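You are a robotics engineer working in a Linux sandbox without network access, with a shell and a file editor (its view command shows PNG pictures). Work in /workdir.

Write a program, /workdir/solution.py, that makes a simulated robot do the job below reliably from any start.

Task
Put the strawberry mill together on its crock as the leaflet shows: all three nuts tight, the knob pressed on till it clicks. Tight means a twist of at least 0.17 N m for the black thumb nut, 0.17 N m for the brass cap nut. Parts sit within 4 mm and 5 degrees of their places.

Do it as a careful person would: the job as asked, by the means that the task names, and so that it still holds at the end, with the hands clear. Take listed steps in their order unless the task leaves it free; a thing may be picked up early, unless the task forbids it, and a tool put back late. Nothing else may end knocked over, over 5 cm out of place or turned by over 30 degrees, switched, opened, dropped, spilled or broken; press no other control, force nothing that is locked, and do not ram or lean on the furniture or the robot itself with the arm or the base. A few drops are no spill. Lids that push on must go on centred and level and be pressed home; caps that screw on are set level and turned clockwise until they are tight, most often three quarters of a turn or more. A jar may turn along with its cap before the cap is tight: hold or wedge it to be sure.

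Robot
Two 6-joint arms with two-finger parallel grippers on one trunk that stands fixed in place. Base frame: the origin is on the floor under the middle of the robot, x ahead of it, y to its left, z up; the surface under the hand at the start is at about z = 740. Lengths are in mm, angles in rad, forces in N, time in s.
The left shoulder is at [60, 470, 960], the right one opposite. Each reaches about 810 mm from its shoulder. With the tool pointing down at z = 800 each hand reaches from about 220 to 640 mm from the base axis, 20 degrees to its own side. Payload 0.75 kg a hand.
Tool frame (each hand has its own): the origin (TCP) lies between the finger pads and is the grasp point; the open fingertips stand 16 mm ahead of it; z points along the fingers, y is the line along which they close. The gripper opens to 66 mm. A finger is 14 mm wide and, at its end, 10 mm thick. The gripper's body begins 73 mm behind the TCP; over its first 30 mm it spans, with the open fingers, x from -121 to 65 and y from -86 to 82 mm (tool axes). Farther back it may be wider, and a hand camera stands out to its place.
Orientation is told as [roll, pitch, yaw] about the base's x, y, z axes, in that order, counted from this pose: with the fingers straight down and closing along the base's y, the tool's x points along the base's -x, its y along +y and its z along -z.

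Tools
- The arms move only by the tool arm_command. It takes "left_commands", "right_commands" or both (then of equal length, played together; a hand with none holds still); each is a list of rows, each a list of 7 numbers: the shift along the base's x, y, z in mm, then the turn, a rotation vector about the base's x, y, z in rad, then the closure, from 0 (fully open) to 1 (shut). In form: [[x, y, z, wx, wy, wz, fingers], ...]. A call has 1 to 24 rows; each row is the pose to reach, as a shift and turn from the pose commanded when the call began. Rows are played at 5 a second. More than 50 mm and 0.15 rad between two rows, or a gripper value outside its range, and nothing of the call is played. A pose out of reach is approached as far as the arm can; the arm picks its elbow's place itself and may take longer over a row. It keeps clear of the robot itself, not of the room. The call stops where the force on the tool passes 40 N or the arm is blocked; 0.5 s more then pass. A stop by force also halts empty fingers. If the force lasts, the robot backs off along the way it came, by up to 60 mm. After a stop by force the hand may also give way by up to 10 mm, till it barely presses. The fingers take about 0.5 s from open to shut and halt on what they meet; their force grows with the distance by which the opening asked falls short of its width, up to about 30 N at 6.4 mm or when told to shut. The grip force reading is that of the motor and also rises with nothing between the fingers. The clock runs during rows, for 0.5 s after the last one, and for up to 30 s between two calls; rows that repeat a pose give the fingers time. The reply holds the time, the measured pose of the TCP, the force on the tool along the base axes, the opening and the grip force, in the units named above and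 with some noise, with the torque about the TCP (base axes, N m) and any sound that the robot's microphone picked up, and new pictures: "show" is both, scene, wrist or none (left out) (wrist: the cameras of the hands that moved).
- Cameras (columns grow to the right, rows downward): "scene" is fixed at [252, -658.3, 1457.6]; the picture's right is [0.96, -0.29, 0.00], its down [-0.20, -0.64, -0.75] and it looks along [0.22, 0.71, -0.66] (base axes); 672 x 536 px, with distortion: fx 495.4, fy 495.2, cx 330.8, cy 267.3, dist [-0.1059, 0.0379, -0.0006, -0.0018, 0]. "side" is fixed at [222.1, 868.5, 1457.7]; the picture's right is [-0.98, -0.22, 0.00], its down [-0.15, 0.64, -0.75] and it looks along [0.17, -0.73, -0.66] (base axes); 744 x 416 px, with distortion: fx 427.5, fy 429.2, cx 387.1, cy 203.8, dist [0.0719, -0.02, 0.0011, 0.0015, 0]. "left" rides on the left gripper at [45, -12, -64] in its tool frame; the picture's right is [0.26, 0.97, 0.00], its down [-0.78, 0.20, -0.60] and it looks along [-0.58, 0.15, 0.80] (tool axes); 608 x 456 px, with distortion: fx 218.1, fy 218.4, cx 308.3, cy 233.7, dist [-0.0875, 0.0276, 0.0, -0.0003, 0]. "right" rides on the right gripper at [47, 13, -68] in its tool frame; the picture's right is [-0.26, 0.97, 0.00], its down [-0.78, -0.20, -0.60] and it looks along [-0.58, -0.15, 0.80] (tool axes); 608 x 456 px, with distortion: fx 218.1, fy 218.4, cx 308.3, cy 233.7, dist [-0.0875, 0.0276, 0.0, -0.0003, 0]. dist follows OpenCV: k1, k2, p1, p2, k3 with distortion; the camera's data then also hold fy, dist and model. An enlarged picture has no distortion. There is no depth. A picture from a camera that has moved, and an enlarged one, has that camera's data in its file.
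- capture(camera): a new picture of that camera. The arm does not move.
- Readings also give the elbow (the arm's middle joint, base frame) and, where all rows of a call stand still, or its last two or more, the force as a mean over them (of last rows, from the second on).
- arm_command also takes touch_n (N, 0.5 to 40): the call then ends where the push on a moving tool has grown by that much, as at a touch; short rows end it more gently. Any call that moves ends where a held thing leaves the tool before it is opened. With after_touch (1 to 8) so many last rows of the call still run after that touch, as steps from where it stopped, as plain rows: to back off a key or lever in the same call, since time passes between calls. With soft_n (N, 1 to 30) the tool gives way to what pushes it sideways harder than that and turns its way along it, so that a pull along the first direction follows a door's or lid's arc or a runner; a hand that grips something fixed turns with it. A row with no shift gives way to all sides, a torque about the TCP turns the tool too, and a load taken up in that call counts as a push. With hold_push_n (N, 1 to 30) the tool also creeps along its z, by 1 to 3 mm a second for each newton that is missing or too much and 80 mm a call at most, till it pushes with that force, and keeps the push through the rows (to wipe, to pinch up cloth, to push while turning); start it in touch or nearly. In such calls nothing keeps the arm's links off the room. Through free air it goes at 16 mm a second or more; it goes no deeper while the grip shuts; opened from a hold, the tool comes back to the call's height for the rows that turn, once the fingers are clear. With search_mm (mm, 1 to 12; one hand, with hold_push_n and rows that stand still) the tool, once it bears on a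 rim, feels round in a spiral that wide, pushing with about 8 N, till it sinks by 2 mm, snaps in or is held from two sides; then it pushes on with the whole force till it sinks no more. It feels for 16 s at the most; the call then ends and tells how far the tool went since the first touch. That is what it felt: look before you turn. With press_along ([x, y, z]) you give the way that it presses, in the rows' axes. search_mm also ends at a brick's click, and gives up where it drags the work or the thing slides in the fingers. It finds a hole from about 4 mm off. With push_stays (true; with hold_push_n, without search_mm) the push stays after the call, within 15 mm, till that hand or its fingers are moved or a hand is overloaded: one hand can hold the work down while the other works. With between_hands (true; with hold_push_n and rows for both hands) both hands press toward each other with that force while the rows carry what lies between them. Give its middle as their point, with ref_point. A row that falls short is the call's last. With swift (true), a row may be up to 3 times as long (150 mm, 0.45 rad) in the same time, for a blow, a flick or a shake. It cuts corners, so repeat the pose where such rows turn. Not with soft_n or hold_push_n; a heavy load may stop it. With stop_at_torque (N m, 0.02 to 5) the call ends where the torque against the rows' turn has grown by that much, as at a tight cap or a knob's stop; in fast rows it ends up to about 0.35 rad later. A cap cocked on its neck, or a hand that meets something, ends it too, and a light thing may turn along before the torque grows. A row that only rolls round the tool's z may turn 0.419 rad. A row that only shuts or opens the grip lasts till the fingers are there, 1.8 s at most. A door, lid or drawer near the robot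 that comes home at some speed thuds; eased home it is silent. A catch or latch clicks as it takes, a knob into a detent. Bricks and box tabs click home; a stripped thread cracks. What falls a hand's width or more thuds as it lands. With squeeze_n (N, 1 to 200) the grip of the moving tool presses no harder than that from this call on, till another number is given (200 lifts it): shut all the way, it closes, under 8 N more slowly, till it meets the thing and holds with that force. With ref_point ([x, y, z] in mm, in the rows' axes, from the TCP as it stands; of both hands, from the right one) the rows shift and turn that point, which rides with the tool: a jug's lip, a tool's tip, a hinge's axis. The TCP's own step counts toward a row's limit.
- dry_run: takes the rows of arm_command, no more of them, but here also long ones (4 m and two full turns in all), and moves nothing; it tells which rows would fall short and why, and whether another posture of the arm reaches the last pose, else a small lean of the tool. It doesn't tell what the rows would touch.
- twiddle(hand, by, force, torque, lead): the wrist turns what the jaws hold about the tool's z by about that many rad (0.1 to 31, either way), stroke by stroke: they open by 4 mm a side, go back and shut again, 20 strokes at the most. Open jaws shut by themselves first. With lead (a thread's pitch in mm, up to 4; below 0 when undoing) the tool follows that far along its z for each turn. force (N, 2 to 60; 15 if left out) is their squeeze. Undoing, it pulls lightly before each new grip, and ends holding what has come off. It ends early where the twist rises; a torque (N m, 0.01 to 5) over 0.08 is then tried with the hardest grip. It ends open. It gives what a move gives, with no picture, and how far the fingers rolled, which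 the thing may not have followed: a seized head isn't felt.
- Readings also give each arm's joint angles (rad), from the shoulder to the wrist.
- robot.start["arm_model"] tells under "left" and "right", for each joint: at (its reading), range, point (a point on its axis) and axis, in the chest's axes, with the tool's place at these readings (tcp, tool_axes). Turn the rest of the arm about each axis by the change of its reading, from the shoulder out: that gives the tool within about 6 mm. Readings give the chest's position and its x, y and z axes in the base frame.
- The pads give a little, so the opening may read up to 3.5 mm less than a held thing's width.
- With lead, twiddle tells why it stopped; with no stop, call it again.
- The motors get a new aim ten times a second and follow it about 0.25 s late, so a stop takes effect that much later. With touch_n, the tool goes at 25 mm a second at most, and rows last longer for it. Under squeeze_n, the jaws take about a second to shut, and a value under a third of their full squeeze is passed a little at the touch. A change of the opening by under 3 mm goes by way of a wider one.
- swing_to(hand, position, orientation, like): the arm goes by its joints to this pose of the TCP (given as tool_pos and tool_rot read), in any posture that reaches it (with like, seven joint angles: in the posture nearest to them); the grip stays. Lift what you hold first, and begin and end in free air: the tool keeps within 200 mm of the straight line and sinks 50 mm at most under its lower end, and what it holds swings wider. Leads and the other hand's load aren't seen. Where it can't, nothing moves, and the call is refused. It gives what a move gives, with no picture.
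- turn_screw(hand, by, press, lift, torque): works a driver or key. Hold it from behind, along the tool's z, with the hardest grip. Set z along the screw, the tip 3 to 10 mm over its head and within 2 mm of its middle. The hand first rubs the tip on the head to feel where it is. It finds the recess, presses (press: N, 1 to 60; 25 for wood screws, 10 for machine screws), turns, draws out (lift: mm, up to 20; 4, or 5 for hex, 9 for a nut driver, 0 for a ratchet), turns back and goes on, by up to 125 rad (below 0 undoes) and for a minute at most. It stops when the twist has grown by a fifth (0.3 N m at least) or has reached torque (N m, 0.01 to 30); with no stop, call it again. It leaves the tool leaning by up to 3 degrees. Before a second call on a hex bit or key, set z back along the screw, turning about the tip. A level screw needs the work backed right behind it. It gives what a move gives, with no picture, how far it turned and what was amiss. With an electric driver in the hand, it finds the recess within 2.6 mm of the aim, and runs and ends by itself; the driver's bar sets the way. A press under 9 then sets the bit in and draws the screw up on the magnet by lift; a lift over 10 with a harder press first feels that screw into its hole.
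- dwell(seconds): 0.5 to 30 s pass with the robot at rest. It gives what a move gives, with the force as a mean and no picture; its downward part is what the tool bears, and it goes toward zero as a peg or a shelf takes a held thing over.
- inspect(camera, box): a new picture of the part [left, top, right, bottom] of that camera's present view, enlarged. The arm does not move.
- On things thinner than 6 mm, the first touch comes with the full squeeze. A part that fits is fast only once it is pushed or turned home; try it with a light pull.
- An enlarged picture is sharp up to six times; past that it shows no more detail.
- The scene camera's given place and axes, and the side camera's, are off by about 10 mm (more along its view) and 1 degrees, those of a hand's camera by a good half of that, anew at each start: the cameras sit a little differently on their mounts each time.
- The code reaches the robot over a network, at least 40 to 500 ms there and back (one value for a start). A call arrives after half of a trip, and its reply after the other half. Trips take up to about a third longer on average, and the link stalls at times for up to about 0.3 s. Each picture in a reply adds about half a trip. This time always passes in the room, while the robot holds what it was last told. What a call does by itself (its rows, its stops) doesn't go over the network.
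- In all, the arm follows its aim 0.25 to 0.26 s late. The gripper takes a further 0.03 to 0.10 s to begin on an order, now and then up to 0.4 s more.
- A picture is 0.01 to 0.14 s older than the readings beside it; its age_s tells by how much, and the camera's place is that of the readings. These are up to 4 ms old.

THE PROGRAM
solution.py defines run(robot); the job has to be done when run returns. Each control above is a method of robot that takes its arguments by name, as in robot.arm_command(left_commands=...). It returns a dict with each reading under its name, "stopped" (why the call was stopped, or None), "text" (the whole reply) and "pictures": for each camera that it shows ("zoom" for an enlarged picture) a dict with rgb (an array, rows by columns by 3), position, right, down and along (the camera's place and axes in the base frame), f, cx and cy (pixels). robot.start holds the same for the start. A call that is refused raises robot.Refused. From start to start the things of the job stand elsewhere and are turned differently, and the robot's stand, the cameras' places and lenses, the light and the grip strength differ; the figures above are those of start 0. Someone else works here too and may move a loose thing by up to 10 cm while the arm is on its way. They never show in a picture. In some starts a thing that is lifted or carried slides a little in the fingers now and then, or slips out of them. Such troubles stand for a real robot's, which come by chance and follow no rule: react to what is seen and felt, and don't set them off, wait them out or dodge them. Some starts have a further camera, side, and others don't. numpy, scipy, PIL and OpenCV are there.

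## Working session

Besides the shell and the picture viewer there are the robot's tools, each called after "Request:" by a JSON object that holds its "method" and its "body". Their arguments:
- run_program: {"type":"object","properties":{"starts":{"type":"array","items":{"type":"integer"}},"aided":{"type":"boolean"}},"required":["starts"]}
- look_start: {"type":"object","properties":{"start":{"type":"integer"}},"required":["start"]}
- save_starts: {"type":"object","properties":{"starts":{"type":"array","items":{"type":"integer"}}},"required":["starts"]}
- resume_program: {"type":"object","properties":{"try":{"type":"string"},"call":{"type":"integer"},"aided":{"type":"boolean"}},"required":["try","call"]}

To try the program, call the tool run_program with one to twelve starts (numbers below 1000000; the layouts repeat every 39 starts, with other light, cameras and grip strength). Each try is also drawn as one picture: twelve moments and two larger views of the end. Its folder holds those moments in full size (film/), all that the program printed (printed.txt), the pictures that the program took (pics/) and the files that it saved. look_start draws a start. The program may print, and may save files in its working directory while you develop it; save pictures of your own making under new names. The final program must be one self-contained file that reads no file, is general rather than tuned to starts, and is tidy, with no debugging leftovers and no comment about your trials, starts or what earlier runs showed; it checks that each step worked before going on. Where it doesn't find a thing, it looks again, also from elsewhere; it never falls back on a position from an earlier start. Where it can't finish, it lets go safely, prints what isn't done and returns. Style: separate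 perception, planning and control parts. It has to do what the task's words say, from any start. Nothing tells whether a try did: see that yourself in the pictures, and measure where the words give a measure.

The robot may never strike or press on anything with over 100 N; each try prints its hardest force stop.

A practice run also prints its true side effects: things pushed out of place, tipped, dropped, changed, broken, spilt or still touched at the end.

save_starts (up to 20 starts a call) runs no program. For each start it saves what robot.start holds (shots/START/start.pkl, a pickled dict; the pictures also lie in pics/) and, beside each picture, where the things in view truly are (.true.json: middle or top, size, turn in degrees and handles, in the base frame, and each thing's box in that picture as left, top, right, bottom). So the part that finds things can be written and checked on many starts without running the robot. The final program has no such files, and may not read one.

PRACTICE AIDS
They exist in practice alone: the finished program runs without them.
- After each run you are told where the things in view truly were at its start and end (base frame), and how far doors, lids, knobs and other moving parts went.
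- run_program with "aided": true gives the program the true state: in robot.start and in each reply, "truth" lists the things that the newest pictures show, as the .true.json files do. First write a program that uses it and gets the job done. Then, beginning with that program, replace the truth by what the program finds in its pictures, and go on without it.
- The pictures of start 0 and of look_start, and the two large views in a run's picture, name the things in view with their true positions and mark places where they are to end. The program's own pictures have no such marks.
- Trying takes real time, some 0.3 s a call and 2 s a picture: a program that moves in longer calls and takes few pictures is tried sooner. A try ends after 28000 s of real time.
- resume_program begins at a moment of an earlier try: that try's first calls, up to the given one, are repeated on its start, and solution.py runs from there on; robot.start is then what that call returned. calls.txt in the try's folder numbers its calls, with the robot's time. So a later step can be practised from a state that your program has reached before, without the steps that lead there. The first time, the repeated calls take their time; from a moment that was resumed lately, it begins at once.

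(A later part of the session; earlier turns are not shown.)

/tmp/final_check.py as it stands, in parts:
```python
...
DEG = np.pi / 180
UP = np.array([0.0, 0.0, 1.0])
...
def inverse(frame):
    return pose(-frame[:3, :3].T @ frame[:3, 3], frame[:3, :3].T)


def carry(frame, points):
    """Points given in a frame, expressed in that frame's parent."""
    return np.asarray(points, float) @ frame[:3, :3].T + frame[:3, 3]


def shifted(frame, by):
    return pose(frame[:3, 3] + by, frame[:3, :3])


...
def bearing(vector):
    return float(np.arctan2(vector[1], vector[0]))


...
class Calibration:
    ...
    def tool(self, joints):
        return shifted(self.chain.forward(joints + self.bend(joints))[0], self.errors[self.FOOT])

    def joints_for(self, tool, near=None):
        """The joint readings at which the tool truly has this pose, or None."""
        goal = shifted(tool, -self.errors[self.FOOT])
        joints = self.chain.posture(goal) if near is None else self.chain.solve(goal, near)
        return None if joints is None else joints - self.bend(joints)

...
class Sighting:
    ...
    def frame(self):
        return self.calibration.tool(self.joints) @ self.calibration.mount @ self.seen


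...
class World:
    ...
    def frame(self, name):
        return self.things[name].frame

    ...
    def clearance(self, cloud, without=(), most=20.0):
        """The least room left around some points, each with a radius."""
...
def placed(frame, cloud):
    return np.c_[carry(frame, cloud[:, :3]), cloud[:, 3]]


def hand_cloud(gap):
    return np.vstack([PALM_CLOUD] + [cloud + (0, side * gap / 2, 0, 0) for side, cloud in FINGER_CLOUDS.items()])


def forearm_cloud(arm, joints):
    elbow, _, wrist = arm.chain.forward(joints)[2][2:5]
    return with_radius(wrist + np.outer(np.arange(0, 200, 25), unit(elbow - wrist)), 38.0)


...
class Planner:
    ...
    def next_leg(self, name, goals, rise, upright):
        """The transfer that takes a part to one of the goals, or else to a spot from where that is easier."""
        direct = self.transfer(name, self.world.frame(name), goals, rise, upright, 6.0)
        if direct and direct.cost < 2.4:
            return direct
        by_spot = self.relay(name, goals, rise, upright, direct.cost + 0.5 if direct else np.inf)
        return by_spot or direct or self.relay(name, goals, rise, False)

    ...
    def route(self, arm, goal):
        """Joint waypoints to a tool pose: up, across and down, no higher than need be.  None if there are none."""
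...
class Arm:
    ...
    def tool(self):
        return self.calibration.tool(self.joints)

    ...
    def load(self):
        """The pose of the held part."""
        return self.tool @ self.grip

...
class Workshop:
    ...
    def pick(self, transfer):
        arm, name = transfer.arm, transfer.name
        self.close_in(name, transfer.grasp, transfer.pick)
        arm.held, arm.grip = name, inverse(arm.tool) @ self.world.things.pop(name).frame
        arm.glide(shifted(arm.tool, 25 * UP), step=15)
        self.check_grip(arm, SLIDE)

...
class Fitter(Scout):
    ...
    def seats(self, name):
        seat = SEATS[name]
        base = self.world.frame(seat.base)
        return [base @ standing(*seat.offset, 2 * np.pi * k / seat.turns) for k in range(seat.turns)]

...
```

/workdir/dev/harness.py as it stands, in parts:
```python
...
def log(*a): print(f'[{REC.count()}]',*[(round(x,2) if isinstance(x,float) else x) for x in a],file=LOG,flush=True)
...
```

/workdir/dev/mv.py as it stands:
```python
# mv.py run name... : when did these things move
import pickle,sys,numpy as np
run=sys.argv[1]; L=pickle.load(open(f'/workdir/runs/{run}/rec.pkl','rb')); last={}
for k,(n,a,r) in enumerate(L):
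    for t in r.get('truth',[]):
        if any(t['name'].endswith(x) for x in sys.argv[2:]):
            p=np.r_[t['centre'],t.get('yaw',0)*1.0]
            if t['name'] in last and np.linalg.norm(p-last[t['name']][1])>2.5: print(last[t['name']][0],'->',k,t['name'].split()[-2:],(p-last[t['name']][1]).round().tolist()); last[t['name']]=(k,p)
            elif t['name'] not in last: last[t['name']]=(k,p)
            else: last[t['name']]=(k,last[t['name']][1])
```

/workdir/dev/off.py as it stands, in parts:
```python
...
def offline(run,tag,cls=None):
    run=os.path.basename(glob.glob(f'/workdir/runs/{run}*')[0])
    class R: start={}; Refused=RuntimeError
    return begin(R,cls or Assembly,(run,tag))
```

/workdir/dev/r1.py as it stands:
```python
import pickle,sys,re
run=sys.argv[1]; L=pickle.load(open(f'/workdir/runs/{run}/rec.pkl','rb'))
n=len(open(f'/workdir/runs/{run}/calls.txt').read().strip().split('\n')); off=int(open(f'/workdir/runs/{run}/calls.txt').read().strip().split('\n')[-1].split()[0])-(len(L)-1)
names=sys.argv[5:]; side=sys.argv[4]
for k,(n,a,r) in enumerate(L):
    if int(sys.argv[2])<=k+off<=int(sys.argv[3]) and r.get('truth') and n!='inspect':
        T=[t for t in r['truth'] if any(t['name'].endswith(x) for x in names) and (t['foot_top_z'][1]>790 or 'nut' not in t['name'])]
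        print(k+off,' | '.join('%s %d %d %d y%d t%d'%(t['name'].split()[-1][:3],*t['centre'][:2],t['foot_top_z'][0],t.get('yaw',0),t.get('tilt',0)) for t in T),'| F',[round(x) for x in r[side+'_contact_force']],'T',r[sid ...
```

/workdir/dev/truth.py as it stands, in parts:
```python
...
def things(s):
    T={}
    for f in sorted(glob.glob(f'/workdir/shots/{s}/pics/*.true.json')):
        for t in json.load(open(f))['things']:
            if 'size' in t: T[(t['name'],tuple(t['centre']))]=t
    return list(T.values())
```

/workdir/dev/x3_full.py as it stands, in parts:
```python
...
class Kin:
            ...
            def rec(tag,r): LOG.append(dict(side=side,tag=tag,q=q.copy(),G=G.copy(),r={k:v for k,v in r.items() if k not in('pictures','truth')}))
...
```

View /workdir/view/a.png

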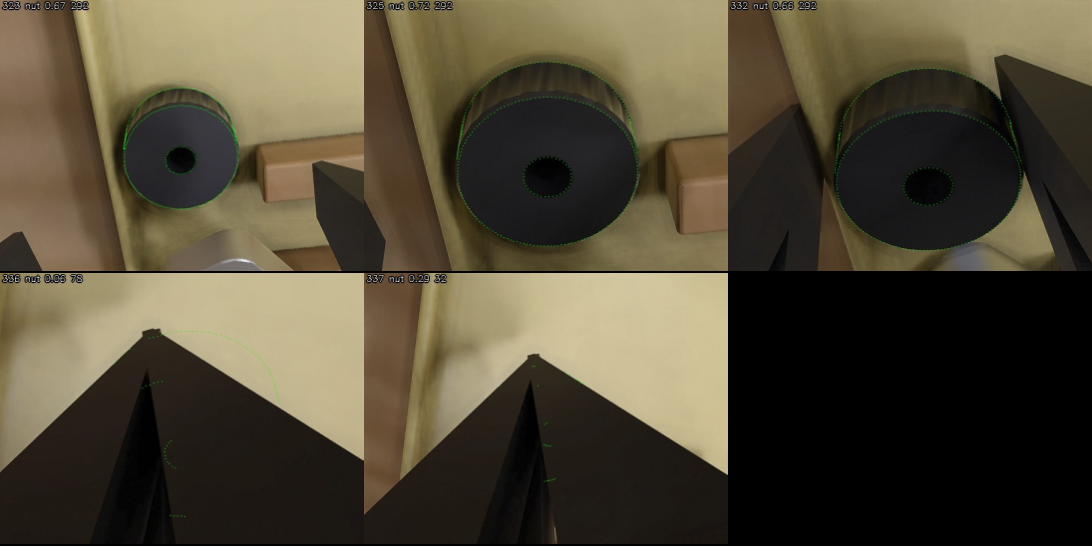

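```bash
cd /workdir; sed -n '/^def tray_shape/,$p' src/15_parts.py; cat > dev/picks.py <<'E'
import re,sys,glob,pickle,numpy as np,collections
D=collections.defaultdict(list)
for run in sorted(sum([glob.glob(f'/workdir/runs/{p}*') for p in sys.argv[1:]],[])):
    L=pickle.load(open(run+'/rec.pkl','rb')); name=None
    for l in open(run+'/log.txt'):
        m=re.match(r'\[(\d+)\] locate (\S+)',l)
        if m: name=m[2]
        m=re.match(r'\[(\d+)\] shut (\S+) (\S+)',l)
        if m:
            k=int(m[1]); side='left' if 'left_commands' in L[k][1] else 'right'
            D[name,m[3]].append('%s:%.1f/%d'%(run.split('start')[1],float(m[2])-float(m[3]),L[k+1][2].get(side+'_contact_force',[0,0,99])[2]))
for k,v in D.items(): print(k,' '.join(v))
E
python dev/picks.py 037 039
```

```text
def tray_shape(rests):
    """A tray, with x along its long side; rests holds the wooden pieces on it as (outline, height)."""
    s = Shape(3.0, 2 * np.pi)
    s.prism(rectangle(-160, 160, -120, 120), 0, 4)
    for k in (1, -1):
        s.prism(rectangle(k * 153, k * 160, -120, 120), 0, 17)
        s.prism(rectangle(-160, 160, k * 113, k * 120), 0, 17)
    for corners, height in rests:
        s.prism(corners, 0, height)
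    return s


def leaflet_shape():
    """The board that leans back; the origin is the middle of its foot."""
    s = Shape(3.0, 2 * np.pi)
    s.hull([(x, y, z) for x, z in ((0, 0), (195, 0), (195, 268), (0, 6)) for y in (-215, 215)])
    return s


def finger_shape(side):
    """One finger of the shut gripper, in the tool's frame; side is the sign of its y."""
    front, rear, outer = (8.35, 0, 16), (-1.55, 0, 16), (8.35, 1.6, 16)
    front_root, rear_root, outer_root = (18.3, 5.3, -35), (-22.4, 5.75, -45), (18.7, 23.9, -35)
    mirror = np.array([1, side, 1.0])
    s = Shape(0.8)
    s.path(np.array([front, rear]) * mirror, weight=3)
    for a, b, share in ((rear, rear_root, 0.7), (outer, outer_root, 0.6)):
        s.path(np.array([a, a + share * np.subtract(b, a)]) * mirror)
    s.hull(np.array([front, rear, outer, (-1.55, 1.6, 16), front_root, rear_root, outer_root, (-22.4, 26, -45),
                     (21, 7, -44), (21, 26, -44), (18, 7, -60), (18, 26, -60), (-22, 7, -60), (-22, 26, -60)]) * mirror)
    return s


STUD_X = 86.0
CRANK_ARM = 56.0
SHAPES = dict(crock=crock_shape(), hopper=hopper_shape(), sieve=sieve_shape(), paddle=paddle_shape(),
              bar=bar_shape(), nut=nut_shape(), crank=crank_shape(),
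              cap=drum_shape(11.5, 17, WARM), knob=drum_shape(11, 34, RED))
SHAPES.update({'left tray': tray_shape([(rectangle(-90, -80, -65, -55), 20)]),
               'right tray': tray_shape([(rectangle(x - 5, x + 5, 0, 100), 16) for x in (-50, 50)]
                                        + [(rectangle(x - 5, x + 5, -85, -35), 16) for x in (65, 95)]),
               'leaflet': leaflet_shape(), 'second nut': SHAPES['nut']})
SHAPES.update({'stud': peg_shape(3, 8.2, 0.9), 'thread': peg_shape(2.85, 7.4, 0.8), 'sieve pin': peg_shape(6, 18, 1.8)})
FINGERS = {side: finger_shape(side) for side in (1, -1)}


def fingers_at(tool, gap):
    return [Body(shape, tool @ pose((0, side * gap / 2, 0))) for side, shape in FINGERS.items()]
('crock', '43.8') 0:0.2/1 14:0.2/3 3:0.0/0 1:0.3/0 2:0.4/0 4:0.3/0 5:-0.2/0 6:-0.1/0 7:0.0/0 8:-0.1/-1 9:0.5/0
('hopper', '5.8') 0:-0.9/-8 14:-1.1/-7 3:-1.0/-8 1:-0.9/-7 2:-0.7/-7 4:-1.1/-8 5:-1.0/-6 6:-0.9/-8 7:-1.0/-7 8:-1.0/-8 9:-0.8/-8
('sieve', '11') 0:-0.4/-6 14:-0.2/-5 14:-0.1/-4 3:-0.2/-6 1:-0.6/-5 2:-0.3/-7 2:-0.2/-6 4:-0.5/-7 5:-0.3/-5 6:0.0/-6 6:0.0/-5 7:-0.3/-6 8:-0.1/-6 8:-0.5/-5 9:-0.3/-6
('paddle', '12') 0:-1.3/-6 14:-1.7/-6 3:-1.2/-6 1:-1.0/-5 1:-1.4/-6 2:-1.2/-6 2:-1.3/-5 4:-1.4/-5 5:-1.6/-6 6:-1.4/-5 7:-1.1/-5 7:-1.4/-6 8:-1.4/-6 9:-1.4/-7
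('bar', '26') 0:-0.6/-5 0:-0.3/-5 14:-0.6/-4 3:-0.5/-6 1:-0.6/-6 2:-0.7/-5 2:-0.5/-6 4:-0.4/-5 4:-0.5/-5 5:-0.7/-7 5:-0.5/-5 6:-0.4/-5 7:-0.6/-5 7:-0.7/-6 8:-0.4/-5 9:-0.3/-5 9:-0.7/-5 9:-0.6/-6 9:-0.5/-6 9:-0.4/-6 9:-0.6/-6 9:-0.6/-6 9:-0.7/-5 9:-0.4/-5 9:-0.5/-6
('nut', '25') 0:-2.6/-5 0:-2.7/-5 0:-2.6/-5 0:-1.5/-6 14:-2.8/-4 14:-1.7/-6 14:-1.7/-5 3:-1.0/-4 3:-1.8/-6 1:-2.7/-6 1:-2.8/-5 1:-2.6/-5 2:-1.5/-5 2:-2.9/-3 2:-1.2/-5 2:-1.3/-5 2:-1.8/-6 4:-2.5/-5 4:-1.2/-4 4:-1.7/-4 4:-1.4/-4 5:2.2/-9 5:-24.9/2 6:-1.5/-5 6:-1.9/-5 6:-1.8/-4 7:-2.4/-4 7:-1.4/-4 7:-1.4/-6 7:-1.8/-3 8:-1.3/-5 8:-1.1/-5 9:-1.2/-4 9:-1.1/-5 9:-1.3/-4 9:-1.2/-4
('crank', '20.2') 0:-1.8/-7 0:-2.0/-5 14:-2.2/-6 3:-2.3/-5 1:-2.2/-6 2:-1.9/-6 2:-2.0/-5 4:-2.3/-6 6:-1.9/-6 8:-1.9/-6 9:-1.9/-5 9:-2.0/-6
('cap', '23') 0:-1.1/-5 14:-2.3/-6 3:-1.6/-6 3:-1.0/-6 1:-1.1/-5 1:-2.2/-6 2:-1.0/-5 2:-1.0/-6 4:-1.2/-5 4:-1.4/-5 6:-2.9/-5 6:-1.3/-5 8:-2.5/-5 8:-2.5/-5 9:-1.0/-6 9:-1.9/-5
('knob', '22') 0:-1.4/-5 0:-2.1/-4 14:-2.2/-5 14:-1.4/-5 3:-1.2/-4 1:-2.6/-5 2:-2.0/-5 2:-0.9/-5 4:-1.0/-4 4:-1.2/-4 6:-1.5/-5 6:-1.7/-4 8:-1.4/-4 9:-1.3/-5 9:-1.2/-4
('crank', '8') 1:-1.2/-5 6:-1.0/-6
```

```bash
cd /workdir; cat dev/off.py; cat > dev/trays.py <<'E'
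import sys,glob,pickle,numpy as np
for run in sorted(sum([glob.glob(f'/workdir/runs/{p}*') for p in sys.argv[1:]],[])):
    ck=pickle.load(open(run+'/ck_hop.pkl','rb')); L=pickle.load(open(run+'/rec.pkl','rb')); T={}
    for n,a,r in L[:100]:
        for t in r.get('truth',[]): T.setdefault(t['name'],t)
    out=[]
    for n,tn in (('left tray','yellow hopper tray'),('right tray','yellow crank tray')):
        F=ck['things'][n]; t=T[tn]; y=np.degrees(np.arctan2(F[1,0],F[0,0]))
        out.append(((F[:2,3]-t['centre'][:2]).round(1).tolist(),round(float((y-t['yaw']-90+90)%180-90),1)))
    for n,tn in (('bar','red bridge bar'),('knob','red crank knob'),('cap','brass cap nut')):
        if n in ck['things'] and tn in T: out.append((ck['things'][n][:2,3]-T[tn]['centre'][:2]).round().tolist())
    print(run[-8:],*out)
E
python dev/trays.py 037 039; for s in 6 8 9; do echo $s; python dev/mv.py 039_start$s 'crank tray'; done
```

```text
# offline: load a checkpoint without a robot
import os,glob; os.makedirs('/tmp/off',exist_ok=True); os.chdir('/tmp/off')
exec(open('/workdir/dev/lib.py').read()); exec(open('/workdir/dev/harness.py').read())
def offline(run,tag,cls=None):
    run=os.path.basename(glob.glob(f'/workdir/runs/{run}*')[0])
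    class R: start={}; Refused=RuntimeError
    return begin(R,cls or Assembly,(run,tag))
7_start0 ([-1.2, 2.5], -0.7) ([-4.7, -2.2], -0.4) [-5.0, -2.0] [-5.0, -2.0] [-4.0, -1.0]
_start14 ([-3.0, 0.5], 0.0) ([-1.6, 0.0], 0.6) [-4.0, 1.0] [-4.0, 3.0] [-4.0, 2.0]
7_start3 ([1.8, -0.3], 0.2) ([5.0, -1.2], 0.0) [3.0, 0.0] [3.0, 0.0] [3.0, 1.0]
9_start1 ([2.5, -2.8], -0.6) ([2.5, -5.0], 0.0) [-1.0, -3.0] [-1.0, -2.0] [-1.0, -3.0]
9_start2 ([4.8, -3.0], -0.3) ([1.2, -4.2], -0.3) [-1.0, -4.0] [0.0, -5.0] [-0.0, -2.0]
9_start4 ([-1.4, -0.6], 1.0) ([1.2, 0.0], 0.0) [-0.0, -0.0] [0.0, -0.0] [-1.0, -0.0]
9_start5 ([1.8, -2.7], 0.5) ([1.0, -2.7], 0.0) [1.0, -2.0] [0.0, 0.0] [-1.0, -1.0]
9_start6 ([7.3, -1.8], -0.2) ([-2.5, -2.5], 0.0) [6.0, -1.0] [6.0, -0.0] [6.0, -0.0]
9_start7 ([7.3, -3.7], -0.3) ([5.0, -5.0], 0.0) [2.0, -6.0] [1.0, -5.0] [2.0, -6.0]
9_start8 ([1.5, 0.2], 0.9) ([7.5, 2.5], 0.0) [4.0, 2.0] [4.0, 1.0] [4.0, 1.0]
9_start9 ([0.5, 3.2], 0.8) ([7.6, 1.5], 0.0) [6.0, 4.0] [7.0, 3.0] [6.0, 4.0]
6
827 -> 828 ['crank', 'tray'] [5.0, 3.0, 0.0, 0.0]
834 -> 835 ['crank', 'tray'] [-3.0, 1.0, 0.0, -1.0]
8
657 -> 658 ['crank', 'tray'] [3.0, 0.0, 0.0, 0.0]
662 -> 663 ['crank', 'tray'] [7.0, -6.0, 0.0, 1.0]
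9
830 -> 831 ['crank', 'tray'] [5.0, -1.0, 0.0, -1.0]
```

```bash
cd /workdir; lg(){ awk -v a=$2 -v b=$3 '{n=substr($1,2)+0} /^\[/ && n>=a && n<=b' runs/$1/log.txt | cut -c1-${4:-130}; }; declare -f lg > dev/lg.sh; lg 039_start6 805 850; echo; lg 039_start8 645 680; echo; lg 039_start9 822 836
```

```text
[805] down False [-0.2  1.1  6.5  0.2 -0.1  0.1] [-8. -7.  6.]
[806] down True [-0.7  0.7  5.2  0.1 -0.   0.1] [-5. -4.  5.]
[807] down True [-0.7  0.8  5.1  0.2  0.   0.1] [-1. -0.  8.]
[807] lowered crank 5.14
[810] hover [ 0.   0.3  8.5 -0.1  0.1  0. ]
[811] down False [-0.8 -0.3  4.3  0.2  0.  -0.1] [ 1. -0.  3.]
[812] down False [ 0.9  0.1  0.6  0.1 -0.3  0. ] [-1. -2.  2.]
[813] down False [ 0.5  0.1 -2.5  0.2 -0.3  0. ] [3. 1. 6.]
[814] down False [ 0.8  0.4 -2.7  0.4 -0.3 -0.1] [3. 2. 9.]
[815] down True [ 0.3 -0.2 -2.7  0.2  0.  -0.1] [-5. -6.  5.]
[815] lowered crank -2.67
[821] locate hopper 0.57 352 [ 0.5 -0.2  0.5  0.5  0.3 -0.4] 0.28
[821] locate crank 0.62 400 [-0.7  0.9 -1.2 -4.2  5.8  1.1] 0.76
[821] seated crank 0.57 0.62 [-1.03  0.26  1.82] 7.15 0.87 [('crank', [398.0, -132.0, 868.0], 10.0, 7, [851.0, 886.0])]
[821] checkpoint cra t 1224.2 cpu 157 MB 274 18:48
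[821] fetch cap right 0.14 0.0 45 45
[824] locate cap 0.81 351 [-0.1 -0.1 -0.   0.1  0.  -0. ] 0.12
[825] at 14 [ 0.7  1.   2.9  0.4 -0.4 -0.1]
[826] locate cap 0.74 361 [-0.2  0.2  0.2  0.1  0.  -0. ] 0.1
[828] STOPPED arm_command stopped in row 2 (right hand): the force on the tool passed its limit at 40 N (the readings are from aft
[830] STOPPED arm_command stopped in row 2 (right hand): the force on the tool passed its limit at 48 N (the readings are from aft
[832] STOPPED arm_command stopped in row 2 (right hand): the force on the tool passed its limit at 44 N (the readings are from aft
[834] STOPPED arm_command stopped in row 2 (right hand): the force on the tool passed its limit at 44 N (the readings are from aft
[834] at 0 [-6.  -1.3 -7.8 -0.4  1.3 -0.1]
[835] shut 20.1 23
[837] locate cap 0.66 359 [ 4.4 -3.7  0.2  0.8  0.6  0. ] 0.14
[837] grip 20.1 [ 5.99  0.64 30.21] [ 0.4 -0.7]
[841] locate cap 0.66 358 [-0.   0.2 -0.3  0.2  0.2  0. ] 0.12
[841] grip 20.1 [ 5.98  0.68 30.39] [ 0.1 -0.8]
[841] vantage 0.39 [0. 0. 0.]
[843] locate hopper+bar 0.45 340 [ 0.1  0.7 -0.2 -0.1 -0.2 -0.2] 0.22
[843] hover [-0.8  0.  43.5  0.5  0.4  0. ]
[845] locate thread 0.51 170 [-0.2  0.7  0.5 -0.1  0.  -0. ] 0.04
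[848] locate thread 0.0 0 [0. 0. 0. 0. 0. 0.] 0.01
[848] sighted [-0.    0.74  0.  ]
[849] locate cap 0.59 359 [ 0.  -0.  -0.   0.2  0.1  0. ] 0.11
[849] grip 20.1 [ 5.99  0.66 30.39] [-3.5  2. ]

[649] locate hopper 0.55 362 [ 0.2  0.1 -0.1  0.1 -0.2 -0.5] 0.26
[649] locate crank 0.62 400 [-1.2 -1.  -3.4  7.7 -4.1  0.5] 0.47
[649] seated crank 0.55 0.62 [ 0.95 -0.1  -0.46] 8.7 0.22 [('crank', [363.0, -152.0, 868.0], -164.0, 8, [850.0, 886.0])]
[649] checkpoint cra t 1121.0 cpu 87 MB 270 18:42
[649] fetch cap right 0.1 0.0 45 45
[652] locate cap 0.71 400 [-0.3 -0.2  0.1  0.2  0.4  0. ] 0.15
[653] at 14 [ 0.4 -0.4  1.4 -0.1 -0.2  0. ]
[654] locate cap 0.71 400 [-0.1 -0.   0.5  0.2  0.3  0. ] 0.1
[662] at 0 [-3.7  0.1 -7.9  0.   0.8  0.1]
[663] shut 20.5 23
[665] locate cap 0.7 320 [ 0.4  1.8  0.1  0.8  0.6 -0. ] 0.13
[665] grip 20.3 [ 7.26  0.37 30.04] [ 1.4 -0.7]
[668] locate cap 0.66 348 [-0.2  0.6 -0.   0.1  0.  -0. ] 0.11
[668] grip 20.3 [ 7.22  0.42 30.1 ] [ 0.3 -0.7]
[668] vantage 0.42 [0. 0. 0.]
[670] locate hopper+bar 0.47 312 [ 0.2  0.1 -0.1 -0.2  0.1  0. ] 0.23
[677] hover [-0.5 -0.3 42.3 -0.1  0.1 -0. ]
[679] locate thread 0.6 177 [-1.5 -1.1 -0.3  0.1  0.  -0. ] 0.05

[822] locate cap 0.73 369 [-0.1  0.2  0.  -0.4 -0.   0. ] 0.1
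[830] at 0 [-0.7 -0.1 -1.3 -0.2  0.2  0.1]
[831] shut 22.0 23
[833] locate cap 0.62 358 [-2.6  2.3  0.2 -0.7 -0.1  0. ] 0.11
[833] grip 22.0 [ 4.47  0.19 23.77] [1.2 1.4]
[836] locate cap 0.63 360 [-0.2  0.2 -0.1 -0.  -0.  -0. ] 0.11
[836] grip 22.0 [ 4.48  0.17 23.76] [0.1 0.3]
```

```bash
cd /workdir; python - <<'E'
import cv2,glob,numpy as np
fs=[glob.glob(f'runs/039_start{s}/fit{k:04d}*.jpg')[0] for s,k in ((6,824),(6,826),(8,652),(8,654),(9,822),(9,833))]
ims=[cv2.resize(cv2.imread(f),(400,300)) for f in fs]
cv2.imwrite('view/a.png',np.vstack([np.hstack(ims[:3]),np.hstack(ims[3:])]))
E
python - <<'E'
exec(open('/workdir/dev/off.py').read())
for s in (6,8,9):
    job=offline(f'039_start{s}','cra'); W=job.world
    print(s,carry(inverse(W.frame('right tray')),W.frame('cap')[:3,3]).round(1), W.frame('right tray')[:3,3].round())
    t=job.planner.next_leg('cap',job.seats('cap'),42,True); print(t.cost,t.pick.cost,t.pick.opening,round(bearing(t.pick.tool[:3,1])/DEG),[round(W.clearance(placed(t.pick.tool,hand_cloud(g)),['cap']),1) for g in (23,28,31,37,45)])
E
```

```text
6 [-165.    13.1    0.3] [ 502. -358.  740.]
0.14435706769487872 0.10982174082014935 45 151 [np.float64(0.0), np.float64(0.2), np.float64(-0.3), np.float64(1.7), np.float64(3.2)]
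8 [ -30.8 -148.    -0.4] [ 562. -352.  740.]
0.1015916470113811 0.06782576470925063 45 119 [np.float64(5.9), np.float64(5.9), np.float64(5.9), np.float64(5.3), np.float64(2.2)]
9 [102.2  96.6   5.2] [ 495. -288.  740.]
0.3342105721401476 0.21322412521166415 45 152 [np.float64(6.6), np.float64(5.4), np.float64(4.8), np.float64(3.5), np.float64(1.6)]
```

View /workdir/view/a.png

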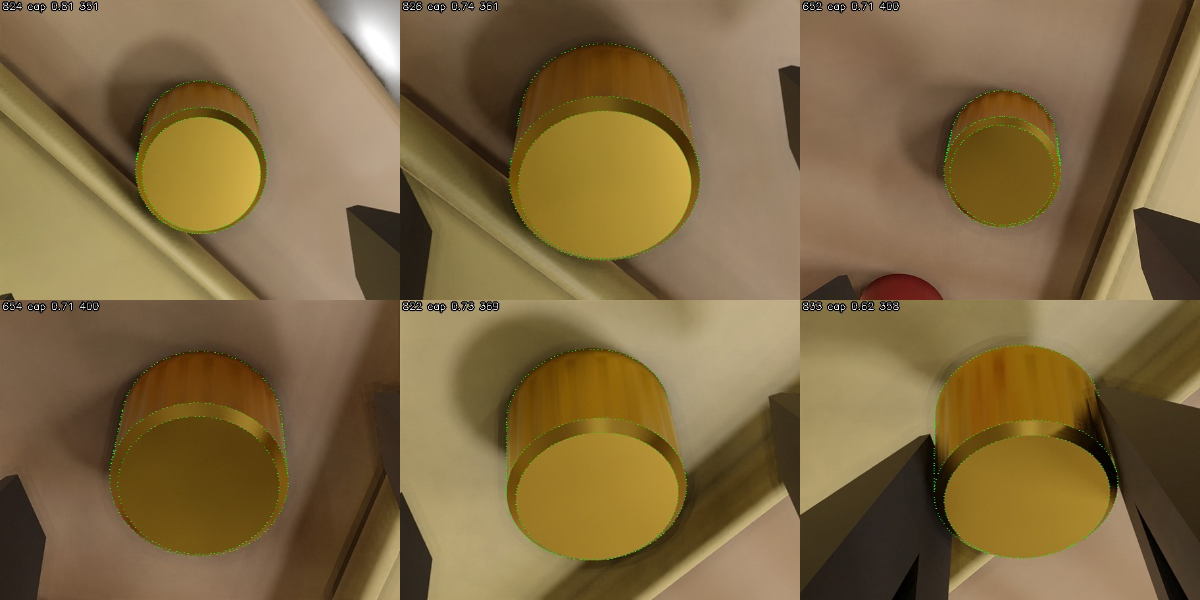

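```bash
cd /workdir; source dev/lg.sh; grep -n SETBACK runs/039_start{2,6,7,8,9}/log.txt | grep -v zero | sed 's/runs.039_//; s/log.txt:[0-9]*://' | cut -c1-90; python - <<'E'
exec(open('/workdir/dev/off.py').read())
job=offline('039_start7','sec'); W=job.world; P=job.planner
print({n:b.frame[:3,3].round().tolist() for n,b in W.things.items()})
t=P.next_leg('crank',job.seats('crank'),28,False); A=t.arm
print(A.side,t.cost,t.grasp.lean/DEG,t.grasp.width,t.goal[:3,3],t.pick.tool[:3,2:].T.round(2),t.pick.opening)
for nm,tool in (('tool',t.pick.tool),('above',t.pick.above)):
    j=A.calibration.joints_for(tool); print(nm,j,W.clearance(placed(tool,hand_cloud(t.pick.opening))),W.clearance(forearm_cloud(A,j)),[A.calibration.joints_for(shifted(tool,h*UP)) is not None for h in (25,60,100,150)])
print(P.route(A,t.pick.above), A.tool[:3,3])
E
```

```text
start2/[177] SETBACK sieve there is no free way for the hand 
start2/[522] SETBACK second nut the crock is not where it was 
start2/[619] SETBACK second nut the crock is not to be found 
start6/[102] SETBACK hopper the crock is not where it was 
start6/[345] SETBACK sieve the sieve is not in the fingers 
start6/[350] SETBACK sieve there is no free way for the hand 
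start6/[370] SETBACK sieve the sieve is not where it was 
start6/[852] SETBACK cap the cap sits askew in the fingers 
start7/[605] SETBACK crank there is no free way for the hand 
start7/[609] SETBACK crank there is no free way for the hand 
start7/[612] SETBACK crank there is no free way for the hand 
start7/[615] SETBACK crank there is no free way for the hand 
start7/[618] SETBACK crank there is no free way for the hand 
start7/[621] SETBACK crank there is no free way for the hand 
start7/[624] SETBACK crank there is no free way for the hand 
start8/[229] SETBACK paddle the paddle is not where it was 
start8/[242] SETBACK paddle the paddle is not where it was 
start8/[255] SETBACK paddle the paddle is not where it was 
start8/[597] SETBACK crank the crank is not where it was 
start8/[690] SETBACK cap the cap sits askew in the fingers 
start9/[323] SETBACK bar no hand can bring the bar to the mill 
start9/[411] SETBACK bar no hand can bring the bar to the mill 
start9/[746] SETBACK crank the crank is not where it was 
{'leaflet': [760.0, 30.0, 740.0], 'crock': [413.0, 166.0, 741.0], 'left tray': [567.0, 384.0, 740.0], 'right tray': [560.0, -260.0, 740.0], 'knob': [414.0, -422.0, 739.0], 'cap': [369.0, -223.0, 740.0], 'crank': [662.0, 12.0, 741.0], 'hopper': [413.0, 166.0, 801.0], 'sieve': [413.0, 166.0, 804.0], 'paddle': [413.0, 166.0, 807.0], 'bar': [413.0, 166.0, 850.0], 'nut': [493.0, 191.0, 857.0], 'second nut': [329.0, 147.0, 855.0]}
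left 4.558986361183496 43.0 8 [390. 580. 740.] [[  0.49  -0.48  -0.73]
 [616.78  55.5  767.44]] 30
tool [ 0.65  1.08  0.97  0.17  0.39 -0.44] 8.124131809521842 20.0 [True, True, True, True]
above [ 0.64  0.91  1.21  0.26  0.33 -0.53] -1.884341425899922 20.0 [True, True, True, True]
None [328.22 147.42 917.44]
```

```bash
cd /workdir; source dev/lg.sh; lg 039_start2 168 182 110| grep -v " down\| at "; echo; lg 039_start2 505 625 110 | grep -v " down"| head -50; python dev/mv.py 039_start2 crock
```

```text
[169] locate sieve 0.62 400 [ 0.   0.1 -0.1  0.1  0.   0. ] 0.17
[175] shut 10.7 11
[177] locate sieve 0.69 377 [ 0.1 -0.4  0.4  0.2  0.3 -0. ] 0.18
[177] grip 10.7 [ 0.16  0.33 20.88] [ 0.2 -0.4]
[177] SETBACK sieve there is no free way for the hand 
[181] locate sieve 0.68 377 [ 0.4  0.2  0.1 -0.4 -0.2  0. ] 0.16
[181] grip 10.7 [ 0.17  0.36 20.91] [-0.2  0.2]

[508] locate nut 0.78 278 [-0.8  2.7 -0.9  0.8 -0.2 -0. ] 0.19
[509] at 14 [ 0.2  0.7 -1.4  0.4 -0.  -0.1]
[510] locate nut 0.73 269 [ 0.2 -0.2 -0.2  0.7 -0.3  0. ] 0.14
[514] at 0 [ 0.3 -0.1  0.3 -0.1 -0.   0.2]
[515] shut 23.7 25
[517] locate nut 0.72 262 [-0.4 -0.8  1.3  0.4 -0.6  0. ] 0.15
[517] grip 23.7 [-0.81  0.31 21.08] [-0.4 -1. ]
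[519] locate nut 0.66 251 [-0.1  0.   0.5 -0.2  0.2  0. ] 0.13
[519] grip 23.7 [-0.77  0.22 21.02] [-0.2  0. ]
[519] vantage 0.58 [0. 0. 0.]
[521] locate hopper+bar 0.21 400 [ 4.8 -2.   0.5 -0.2  0.1  0.4] 0.26
[522] locate hopper+bar 0.23 400 [  4.8  -1.9   0.5  -0.1   0.2 -12. ] 0.37
[522] SETBACK second nut the crock is not where it was 
[526] locate nut 0.66 251 [-0.3  0.5 -0.2 -0.1  0.   0. ] 0.14
[526] grip 23.7 [-0.78  0.22 21.05] [ 0.1 -0.4]
[549] locate hopper+sieve+bar 0.34 400 [ 2.2  1.4 -0.9 -0.2 -0.6 81.7] 1.31
[551] locate hopper+sieve+bar 0.05 400 [ 23.5   4.5  -1.4  -0.5   0.6 -26.2] 1.35
[580] locate hopper+sieve+bar 0.33 400 [ 2.4 -0.9 -1.  -0.2 -0.6 81.6] 1.43
[582] locate hopper+sieve+bar 0.04 400 [-19.9  22.2 -24.1  -0.2   0.6  89.2] 1.69
[584] locate hopper+sieve+bar 0.05 400 [-10.8 -37.2 -26.7  -0.4   0.8  87.2] 1.41
[586] locate hopper+sieve+bar 0.04 400 [-15.6 -13.6 -15.7  -0.7  -0.8 -36.3] 1.43
[612] locate hopper+sieve+bar 0.34 400 [ 2.5  1.8 -0.9 -0.1 -0.7 81.7] 1.51
[614] locate hopper+sieve+bar 0.02 400 [-16.  -21.6 -28.    0.2   0.5  91.1] 1.44
[616] locate hopper+sieve+bar 0.07 360 [ 10.1 -10.5  15.2  -0.6  -0.   -8.8] 1.42
[619] locate hopper+sieve+bar 0.05 400 [ 32.5  30.2  -2.8   1.4  -1.6 -18.8] 1.34
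[619] SETBACK second nut the crock is not to be found 
115 -> 116 ['stoneware', 'crock'] [-10.0, 7.0, 1.0, 1.0]
116 -> 117 ['stoneware', 'crock'] [-20.0, 11.0, -1.0, 1.0]
117 -> 118 ['stoneware', 'crock'] [-21.0, 7.0, 0.0, 1.0]
118 -> 119 ['stoneware', 'crock'] [-17.0, 4.0, 0.0, 1.0]
119 -> 120 ['stoneware', 'crock'] [-17.0, 7.0, 1.0, 1.0]
120 -> 121 ['stoneware', 'crock'] [-18.0, 8.0, 0.0, 2.0]
121 -> 122 ['stoneware', 'crock'] [-16.0, 8.0, 0.0, 1.0]
122 -> 123 ['stoneware', 'crock'] [-16.0, 7.0, -1.0, 1.0]
123 -> 124 ['stoneware', 'crock'] [-20.0, 9.0, 1.0, 1.0]
467 -> 468 ['stoneware', 'crock'] [-1.0, 2.0, -1.0, -1.0]
470 -> 471 ['stoneware', 'crock'] [-16.0, -7.0, 0.0, -14.0]
506 -> 507 ['stoneware', 'crock'] [21.0, 4.0, 0.0, -18.0]
```

```bash
cd /workdir; source dev/lg.sh; lg 039_start2 458 507 130 | grep -v "locate"; python - <<'E'
import cv2,glob,numpy as np
fs=[glob.glob(f'runs/039_start{s}/fit{k:04d}*.jpg')[0] for s,k in ((2,521),(2,549))]
fs+=sorted(glob.glob('runs/039_start8/fit02[2-6]*paddle*.jpg'))[:4]
ims=[cv2.resize(cv2.imread(f),(440,330)) for f in fs]
cv2.imwrite('view/a.png',np.vstack([np.hstack(ims[:3]),np.hstack(ims[3:])]))
E
lg 039_start8 225 275 100 | grep -v " down"
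```

```text
[461] stroke False True -2.8 -0.1 0.11
[466] nut at [-0.1  2.2  0.9] [([354.0, 306.0, 863.0], 104.0, 0, [856.0, 870.0])]
[471] STOPPED arm_command stopped in row 20 (left hand): the torque grew by the amount asked; the commanded pose is now the measur
[471] stroke False False -2.69 -0.02 -0.31
[472] nudge -2.69 0.24 0.17
[473] nudge -2.71 0.36 0.47
[474] nudge -2.74 0.38 0.38
[479] checkpoint nut t 741.1 cpu 69 MB 270 18:32
[479] shift second nut right 0.09 [290.  20. 740.]
[486] at 14 [-0.   0.1 -0.9  0.5 -0.4 -0.1]
[491] at 0 [-0.5  0.4 -0.1 -0.3 -0.4  0.1]
[492] shut 23.8 25
[494] grip 23.8 [-0.6  -0.21 21.27] [ 0.  -0.6]
[497] grip 23.8 [-0.48 -0.28 21.15] [0.  0.2]
[499] down False [-1.  -0.5 -0.5 -0.2  0.2  0.1] [-3. -4.  3.]
[500] down False [ 0.2  1.2 -0.3  0.2 -0.1 -0. ] [-4. -8.  8.]
[501] down True [ 0.1  0.9 -0.3  0.2 -0.1 -0. ] [-2. -4.  4.]
[504] fetch second nut left 0.08 0.0 47 47
[225] locate sieve pin 0.37 285 [0.1 0.6 0.1 0.1 0.2 0. ] 0.07
[225] seated sieve 0.53 0.37 [0.1  0.61 0.05] 0.0 -0.0 [('sieve', [395.0, -144.0, 813.0], 82.0, 0, [
[225] checkpoint sie t 391.2 cpu 55 MB 270 18:18
[225] fetch paddle left 1.84 43.0 34 34
[229] locate paddle 0.29 400 [-0.7  0.4 -0.6  1.1  0.3  2.1] 0.34
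[229] SETBACK paddle the paddle is not where it was 
[239] locate paddle 0.58 400 [ 1.5  1.8 -1.3 -0.1 -0.3 62.8] 0.39
[239] fetch paddle left 1.88 43.0 34 34
[242] locate paddle 0.34 400 [-1.2 -0.3 -0.4  0.3  0.6 -0.7] 0.23
[242] SETBACK paddle the paddle is not where it was 
[252] locate paddle 0.58 400 [ 1.4  1.7 -1.3 -0.1 -0.3 62.8] 0.45
[252] fetch paddle left 1.91 35.0 34 34
[255] locate paddle 0.34 400 [-0.1 -0.5  0.5  0.2  0.   0.3] 0.28
[255] SETBACK paddle the paddle is not where it was 
[265] locate paddle 0.58 400 [ 1.3  1.3 -1.2 -0.1 -0.2 62.8] 0.55
[265] fetch paddle left 1.9 43.0 34 34
[268] locate paddle 0.42 400 [-0.5  0.7 -0.3 -0.6  0.5  0.5] 0.27
[270] at 14 [-0.5  0.7 -1.4  0.9  0.1 -0.2]
[271] locate paddle 0.34 400 [ 0.1 -0.3  0.5 -0.6  0.2  1. ] 0.22
[274] at 0 [-0.3  0.4 -0.1 -0.   0.1  0.1]
[275] shut 10.6 12
```

View /workdir/view/a.png

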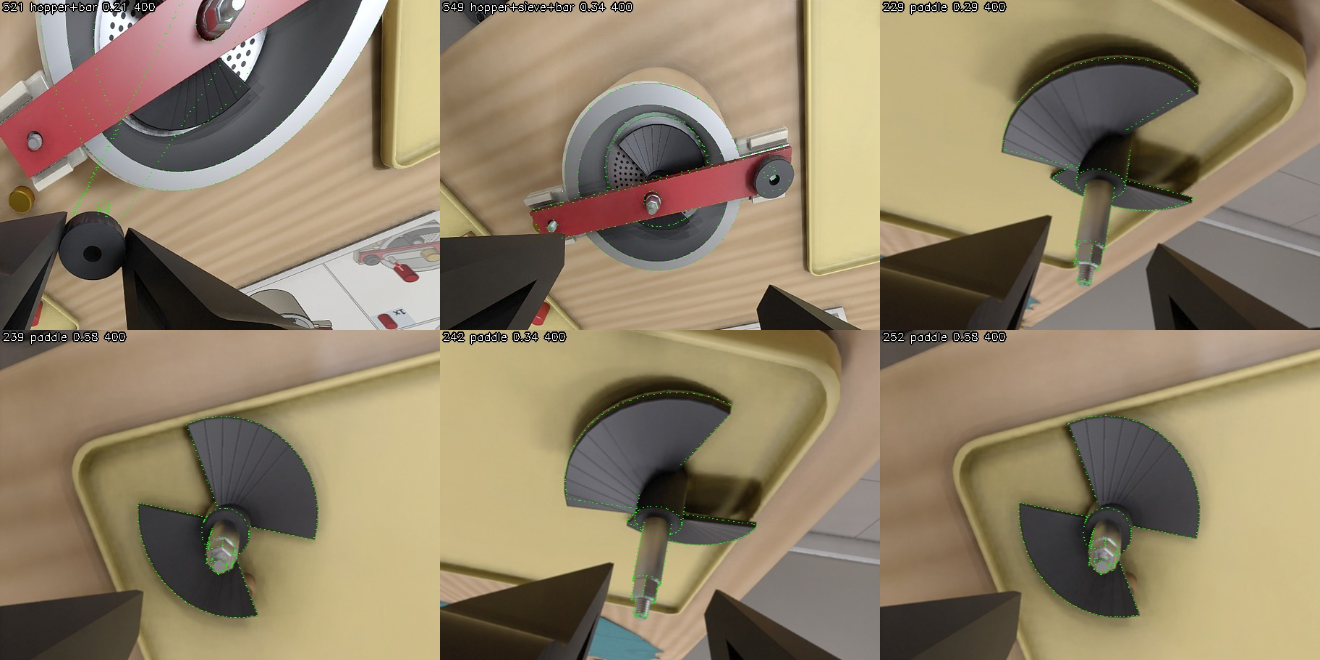

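```bash
cd /workdir; source dev/lg.sh; lg 039_start6 95 103 100; echo; lg 039_start6 225 372 105 | grep -v " down False\| at \|grip\|hover\|vantage" | awk 'NR<14 || /STOP|SETB|lowered|SOUND|shift|fetch|shut/' | head -48; echo;  lg 039_start9 225 420 100 | grep "shift\|fetch\|SETB\|workplace"; lg 039_start9 742 747 100;  lg 039_start8 593 598 100; lg 039_start2 150 170 100 | grep "fetch\|shift"
```

```text
[95] down True [ 1.5 -0.1 -0.7 -0.2 -0.1  0.1] [-2.  0. 16.]
[101] locate crock 0.09 400 [-17.5  -0.6 -12.    2.6   0.9   1.1] 0.42
[102] locate crock 0.08 400 [-17.5  -3.5 -16.    0.2   1.    3.5] 0.33
[102] SETBACK hopper the crock is not where it was 

[226] down True [ 0.1 -2.2 27.6 -0.3 -0.2 -0.2] [-5.  6. 34.]
[226] lowered sieve 27.56
[237] down True [-0.1 -1.1 27.1 -0.2  0.2 -0. ] [ 11. -12.  18.]
[237] lowered sieve 27.12
[240] locate sieve 0.02 400 [ 0.9  0.4 -0.5 -0.8 -0.5 -0. ] 0.2
[241] locate sieve 0.33 194 [12.1  4.3 17.5 -5.1 -2.2 -8.2] 0.68
[243] locate hopper 0.53 45 [-2.  -5.2  0.6 -0.4  0.7  0.4] 0.23
[260] locate sieve 0.22 235 [-2.5 -1.2  4.4  0.2 -1.8  0.1] 0.19
[261] locate sieve 0.51 96 [-3.7 -4.5  5.3  8.4  3.  -5.8] 0.63
[262] locate hopper 0.0 0 [0. 0. 0. 0. 0. 0.] 0.01
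[272] down True [-12.   -6.   54.4  -0.3   0.4  -1.5] [-2. -1.  4.]
[272] lowered sieve 54.18
[283] down True [-3.8  0.5 53.8  0.2  0.4 -0.2] [-0. -5. -0.]
[286] lowered sieve 55.78
[300] lowered sieve 54.3
[313] lowered sieve 54.51
[329] lowered sieve 54.66
[341] lowered sieve 54.5
[345] SETBACK sieve the sieve is not in the fingers 
[350] SETBACK sieve there is no free way for the hand 
[366] fetch sieve right 0.08 0.0 33 33
[370] SETBACK sieve the sieve is not where it was 

[241] shift bar right 0.13 [390. -70. 740.]
[262] shift bar right 0.12 [390. -70. 740.]
[285] shift bar right 0.12 [390. -70. 740.]
[304] shift bar right 0.12 [390. -70. 740.]
[323] SETBACK bar no hand can bring the bar to the mill 
[326] shift bar right 0.21 [390. -70. 740.]
[350] shift bar right 0.21 [390. -70. 740.]
[371] shift bar right 0.21 [390. -70. 740.]
[390] shift bar right 0.21 [390. -70. 740.]
[411] SETBACK bar no hand can bring the bar to the mill 
[414] shift bar right 0.71 [410. -40. 740.]
[746] locate crank 0.11 400 [-11.8   8.5  -5.6   0.2  -0.9  -0. ] 0.21
[746] SETBACK crank the crank is not where it was 
[593] checkpoint sec t 1045.1 cpu 81 MB 270 18:41
[593] fetch crank right 0.16 0.0 42.2 42.2
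[597] locate crank 0.1 400 [-5.7 20.5  2.7  0.1 -0.1  6.7] 0.21
[597] SETBACK crank the crank is not where it was 
[164] fetch sieve left 0.12 0.0 33 33
```

```bash
cd /workdir; source dev/lg.sh; lg 039_start6 70 94 100 | grep -v "down\|hover" | tail -12;  lg 039_start6 185 225 105 | grep -v " at " | tail -24; python dev/r1.py 039_start6 190 230 right sieve\ disc hopper crock | awk 'NR%5==0'; python dev/mv.py 039_start6 'crock' | head -24 | cut -d' ' -f1,3,6- | tr '\n' ' '
```

```text
[75] SETBACK hopper zero-size array to reduction operation minimum which has no identity Traceback (
[78] workplace [ 386. -116.] -11.66 2.13 now 50.6 0.66
[78] shift nut right 0.09 [ 400. -420.  744.]
[81] locate nut 0.65 289 [-0.1 -0.5 -0.7  0.3  0.4  0. ] 0.2
[83] at 14 [-0.2  0.5 -1.7 -0.1  0.5  0.1]
[84] locate nut 0.64 290 [-0.3  0.3  0.   0.4  0.2 -0. ] 0.13
[85] at 0 [-0.1  0.6  0.1 -0.2  0.1 -0.1]
[86] shut 23.5 25
[88] locate nut 0.58 274 [ 0.4 -0.6  0.3  0.2  0.4  0. ] 0.16
[88] grip 23.5 [ 0.04  0.08 20.87] [ 0.6 -0.1]
[91] locate nut 0.61 275 [ 0.1  0.  -0.3 -0.  -0.   0. ] 0.13
[91] grip 23.5 [ 0.03  0.08 20.91] [0.1 0.1]
[189] locate crock 0.44 284 [ 0.3 -1.  -0.3 -0.  -0.3  0. ] 0.15
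[189] locate hopper 0.5 400 [ 0.5 -1.  -0.1  0.   0.2 -0. ] 0.25
[189] seated hopper 0.44 0.5 [-0.77  0.79 -0.12] 0.16 -0.02 [('hopper', [382.0, -119.0, 831.0], -22.0, 0,
[189] checkpoint hop t 309.3 cpu 56 MB 274 18:16
[189] fetch sieve left 1.85 35.0 33 19
[192] locate sieve 0.69 400 [-0.5  0.1 -1.4  0.4 -0.4  0. ] 0.15
[197] locate sieve 0.64 400 [ 0.1  0.2 -0.3  0.4 -0.4  0. ] 0.12
[202] shut 11.0 11
[204] locate sieve 0.63 400 [-0.5 -0.3  0.5  0.2 -0.2  0. ] 0.29
[204] grip 11.0 [ 9.44 -0.28 20.02] [-0.4 -0.2]
[208] locate sieve 0.33 400 [-0.6  0.6 -1.   0.3 -0.   0. ] 0.19
[209] locate sieve 0.18 400 [ 5.3 -3.1 -3.7 -4.4 -3.9  1. ] 0.67
[209] grip 10.9 [ 8.65  0.45 19.3 ] [-0.3  0.1]
[209] vantage 0.51 [0. 0. 0.]
[211] locate hopper 0.45 345 [ 0.4  0.1  0.1  0.1  0.2 -0.1] 0.22
[211] hover [ 0.   1.1 61.4  0.1 -0.5  0. ]
[213] hover [ 0.   0.2 11.4  0.  -0.1  0.3]
[214] locate sieve 0.05 400 [-2.3 -2.1  0.5  0.7  1.  -0. ] 0.08
[215] locate sieve 0.31 395 [-9.4 12.2 13.2 14.8  9.7 -1.4] 0.59
[215] grip 10.9 [13.59 -3.15 -0.63] [  9.4 -14.6]
[216] locate hopper 0.25 234 [0.2 0.2 0.  0.3 0.1 0. ] 0.08
[224] hover [ 4.  -7.4 29.1 -2.3 -0.8  0.3]
[225] down False [ 0.8 -2.8 28.2 -0.5 -0.8 -0.1] [ 12. -15.  15.]
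195 cro 381 -117 740 y158 t0 | hop 382 -119 800 y-22 t0 | dis 398 334 744 y156 t0 | F [0, 0, 0] T -0.03 g 66.1 q 0.068
201 cro 381 -117 740 y158 t0 | hop 382 -119 800 y-22 t0 | dis 398 334 744 y156 t0 | F [0, 0, 0] T -0.07 g 66.1 q 0.068
207 cro 381 -117 740 y158 t0 | hop 382 -119 800 y-22 t0 | dis 382 -118 865 y-95 t1 | F [2, 0, 0] T 0.01 g 66.1 q 0.066
218 cro 385 -127 740 y158 t0 | hop 386 -129 800 y-22 t0 | dis 394 -139 797 y-98 t26 | F [0, 1, -1] T 0.0 g 66.1 q 0.066
223 cro 385 -127 740 y158 t0 | hop 386 -129 800 y-22 t0 | dis 394 -139 796 y-96 t27 | F [0, 1, 0] T -0.02 g 66.1 q 0.066
228 cro 383 -123 736 y158 t4 | hop 382 -121 796 y-22 t4 | dis 388 -130 790 y-97 t31 | F [0, 0, 0] T 0.01 g 66.1 q 0.066
65 66 [89.0, 16.0, 0.0, 1.0] 125 126 [-4.0, -9.0, 1.0, -6.0] 126 127 [-22.0, -9.0, 0.0, -6.0] 127 128 [-17.0, -7.0, 0.0, -6.0] 128 129 [-19.0, -4.0, 0.0, -5.0] 129 130 [-13.0, -6.0, 0.0, -6.0] 130 131 [-18.0, -6.0, 0.0, -5.0] 131 132 [-15.0, -7.0, 0.0, -6.0] 132 133 [-14.0, -9.0, 0.0, -6.0] 133 134 [-14.0, -8.0, 0.0, -6.0] 134 135 [-19.0, -8.0, 0.0, -6.0] 135 136 [-14.0, -6.0, 0.0, 355.0] 136 137 [-13.0, -7.0, 0.0, -6.0] 137 138 [-15.0, -7.0, 0.0, -6.0] 138 139 [-15.0, -7.0, 0.0, -5.0] 216 217 [3.0, -11.0, -1.0, -1.0] 224 225 [-1.0, 1.0, 3.0, 0.0] 227 228 [-1.0, 3.0, 2.0, 0.0] 235 236 [2.0, -2.0, -4.0, 1.0] 236 237 [-1.0, 2.0, 2.0, 0.0] 238 239 [-7.0, 11.0, -2.0, -2.0] 241 242 [-21.0, -19.0, -1.0, -1.0] 251 252 [5.0, -7.0, 0.0, 0.0] 262 263 [2.0, -3.0, 0.0, -1.0] 
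```

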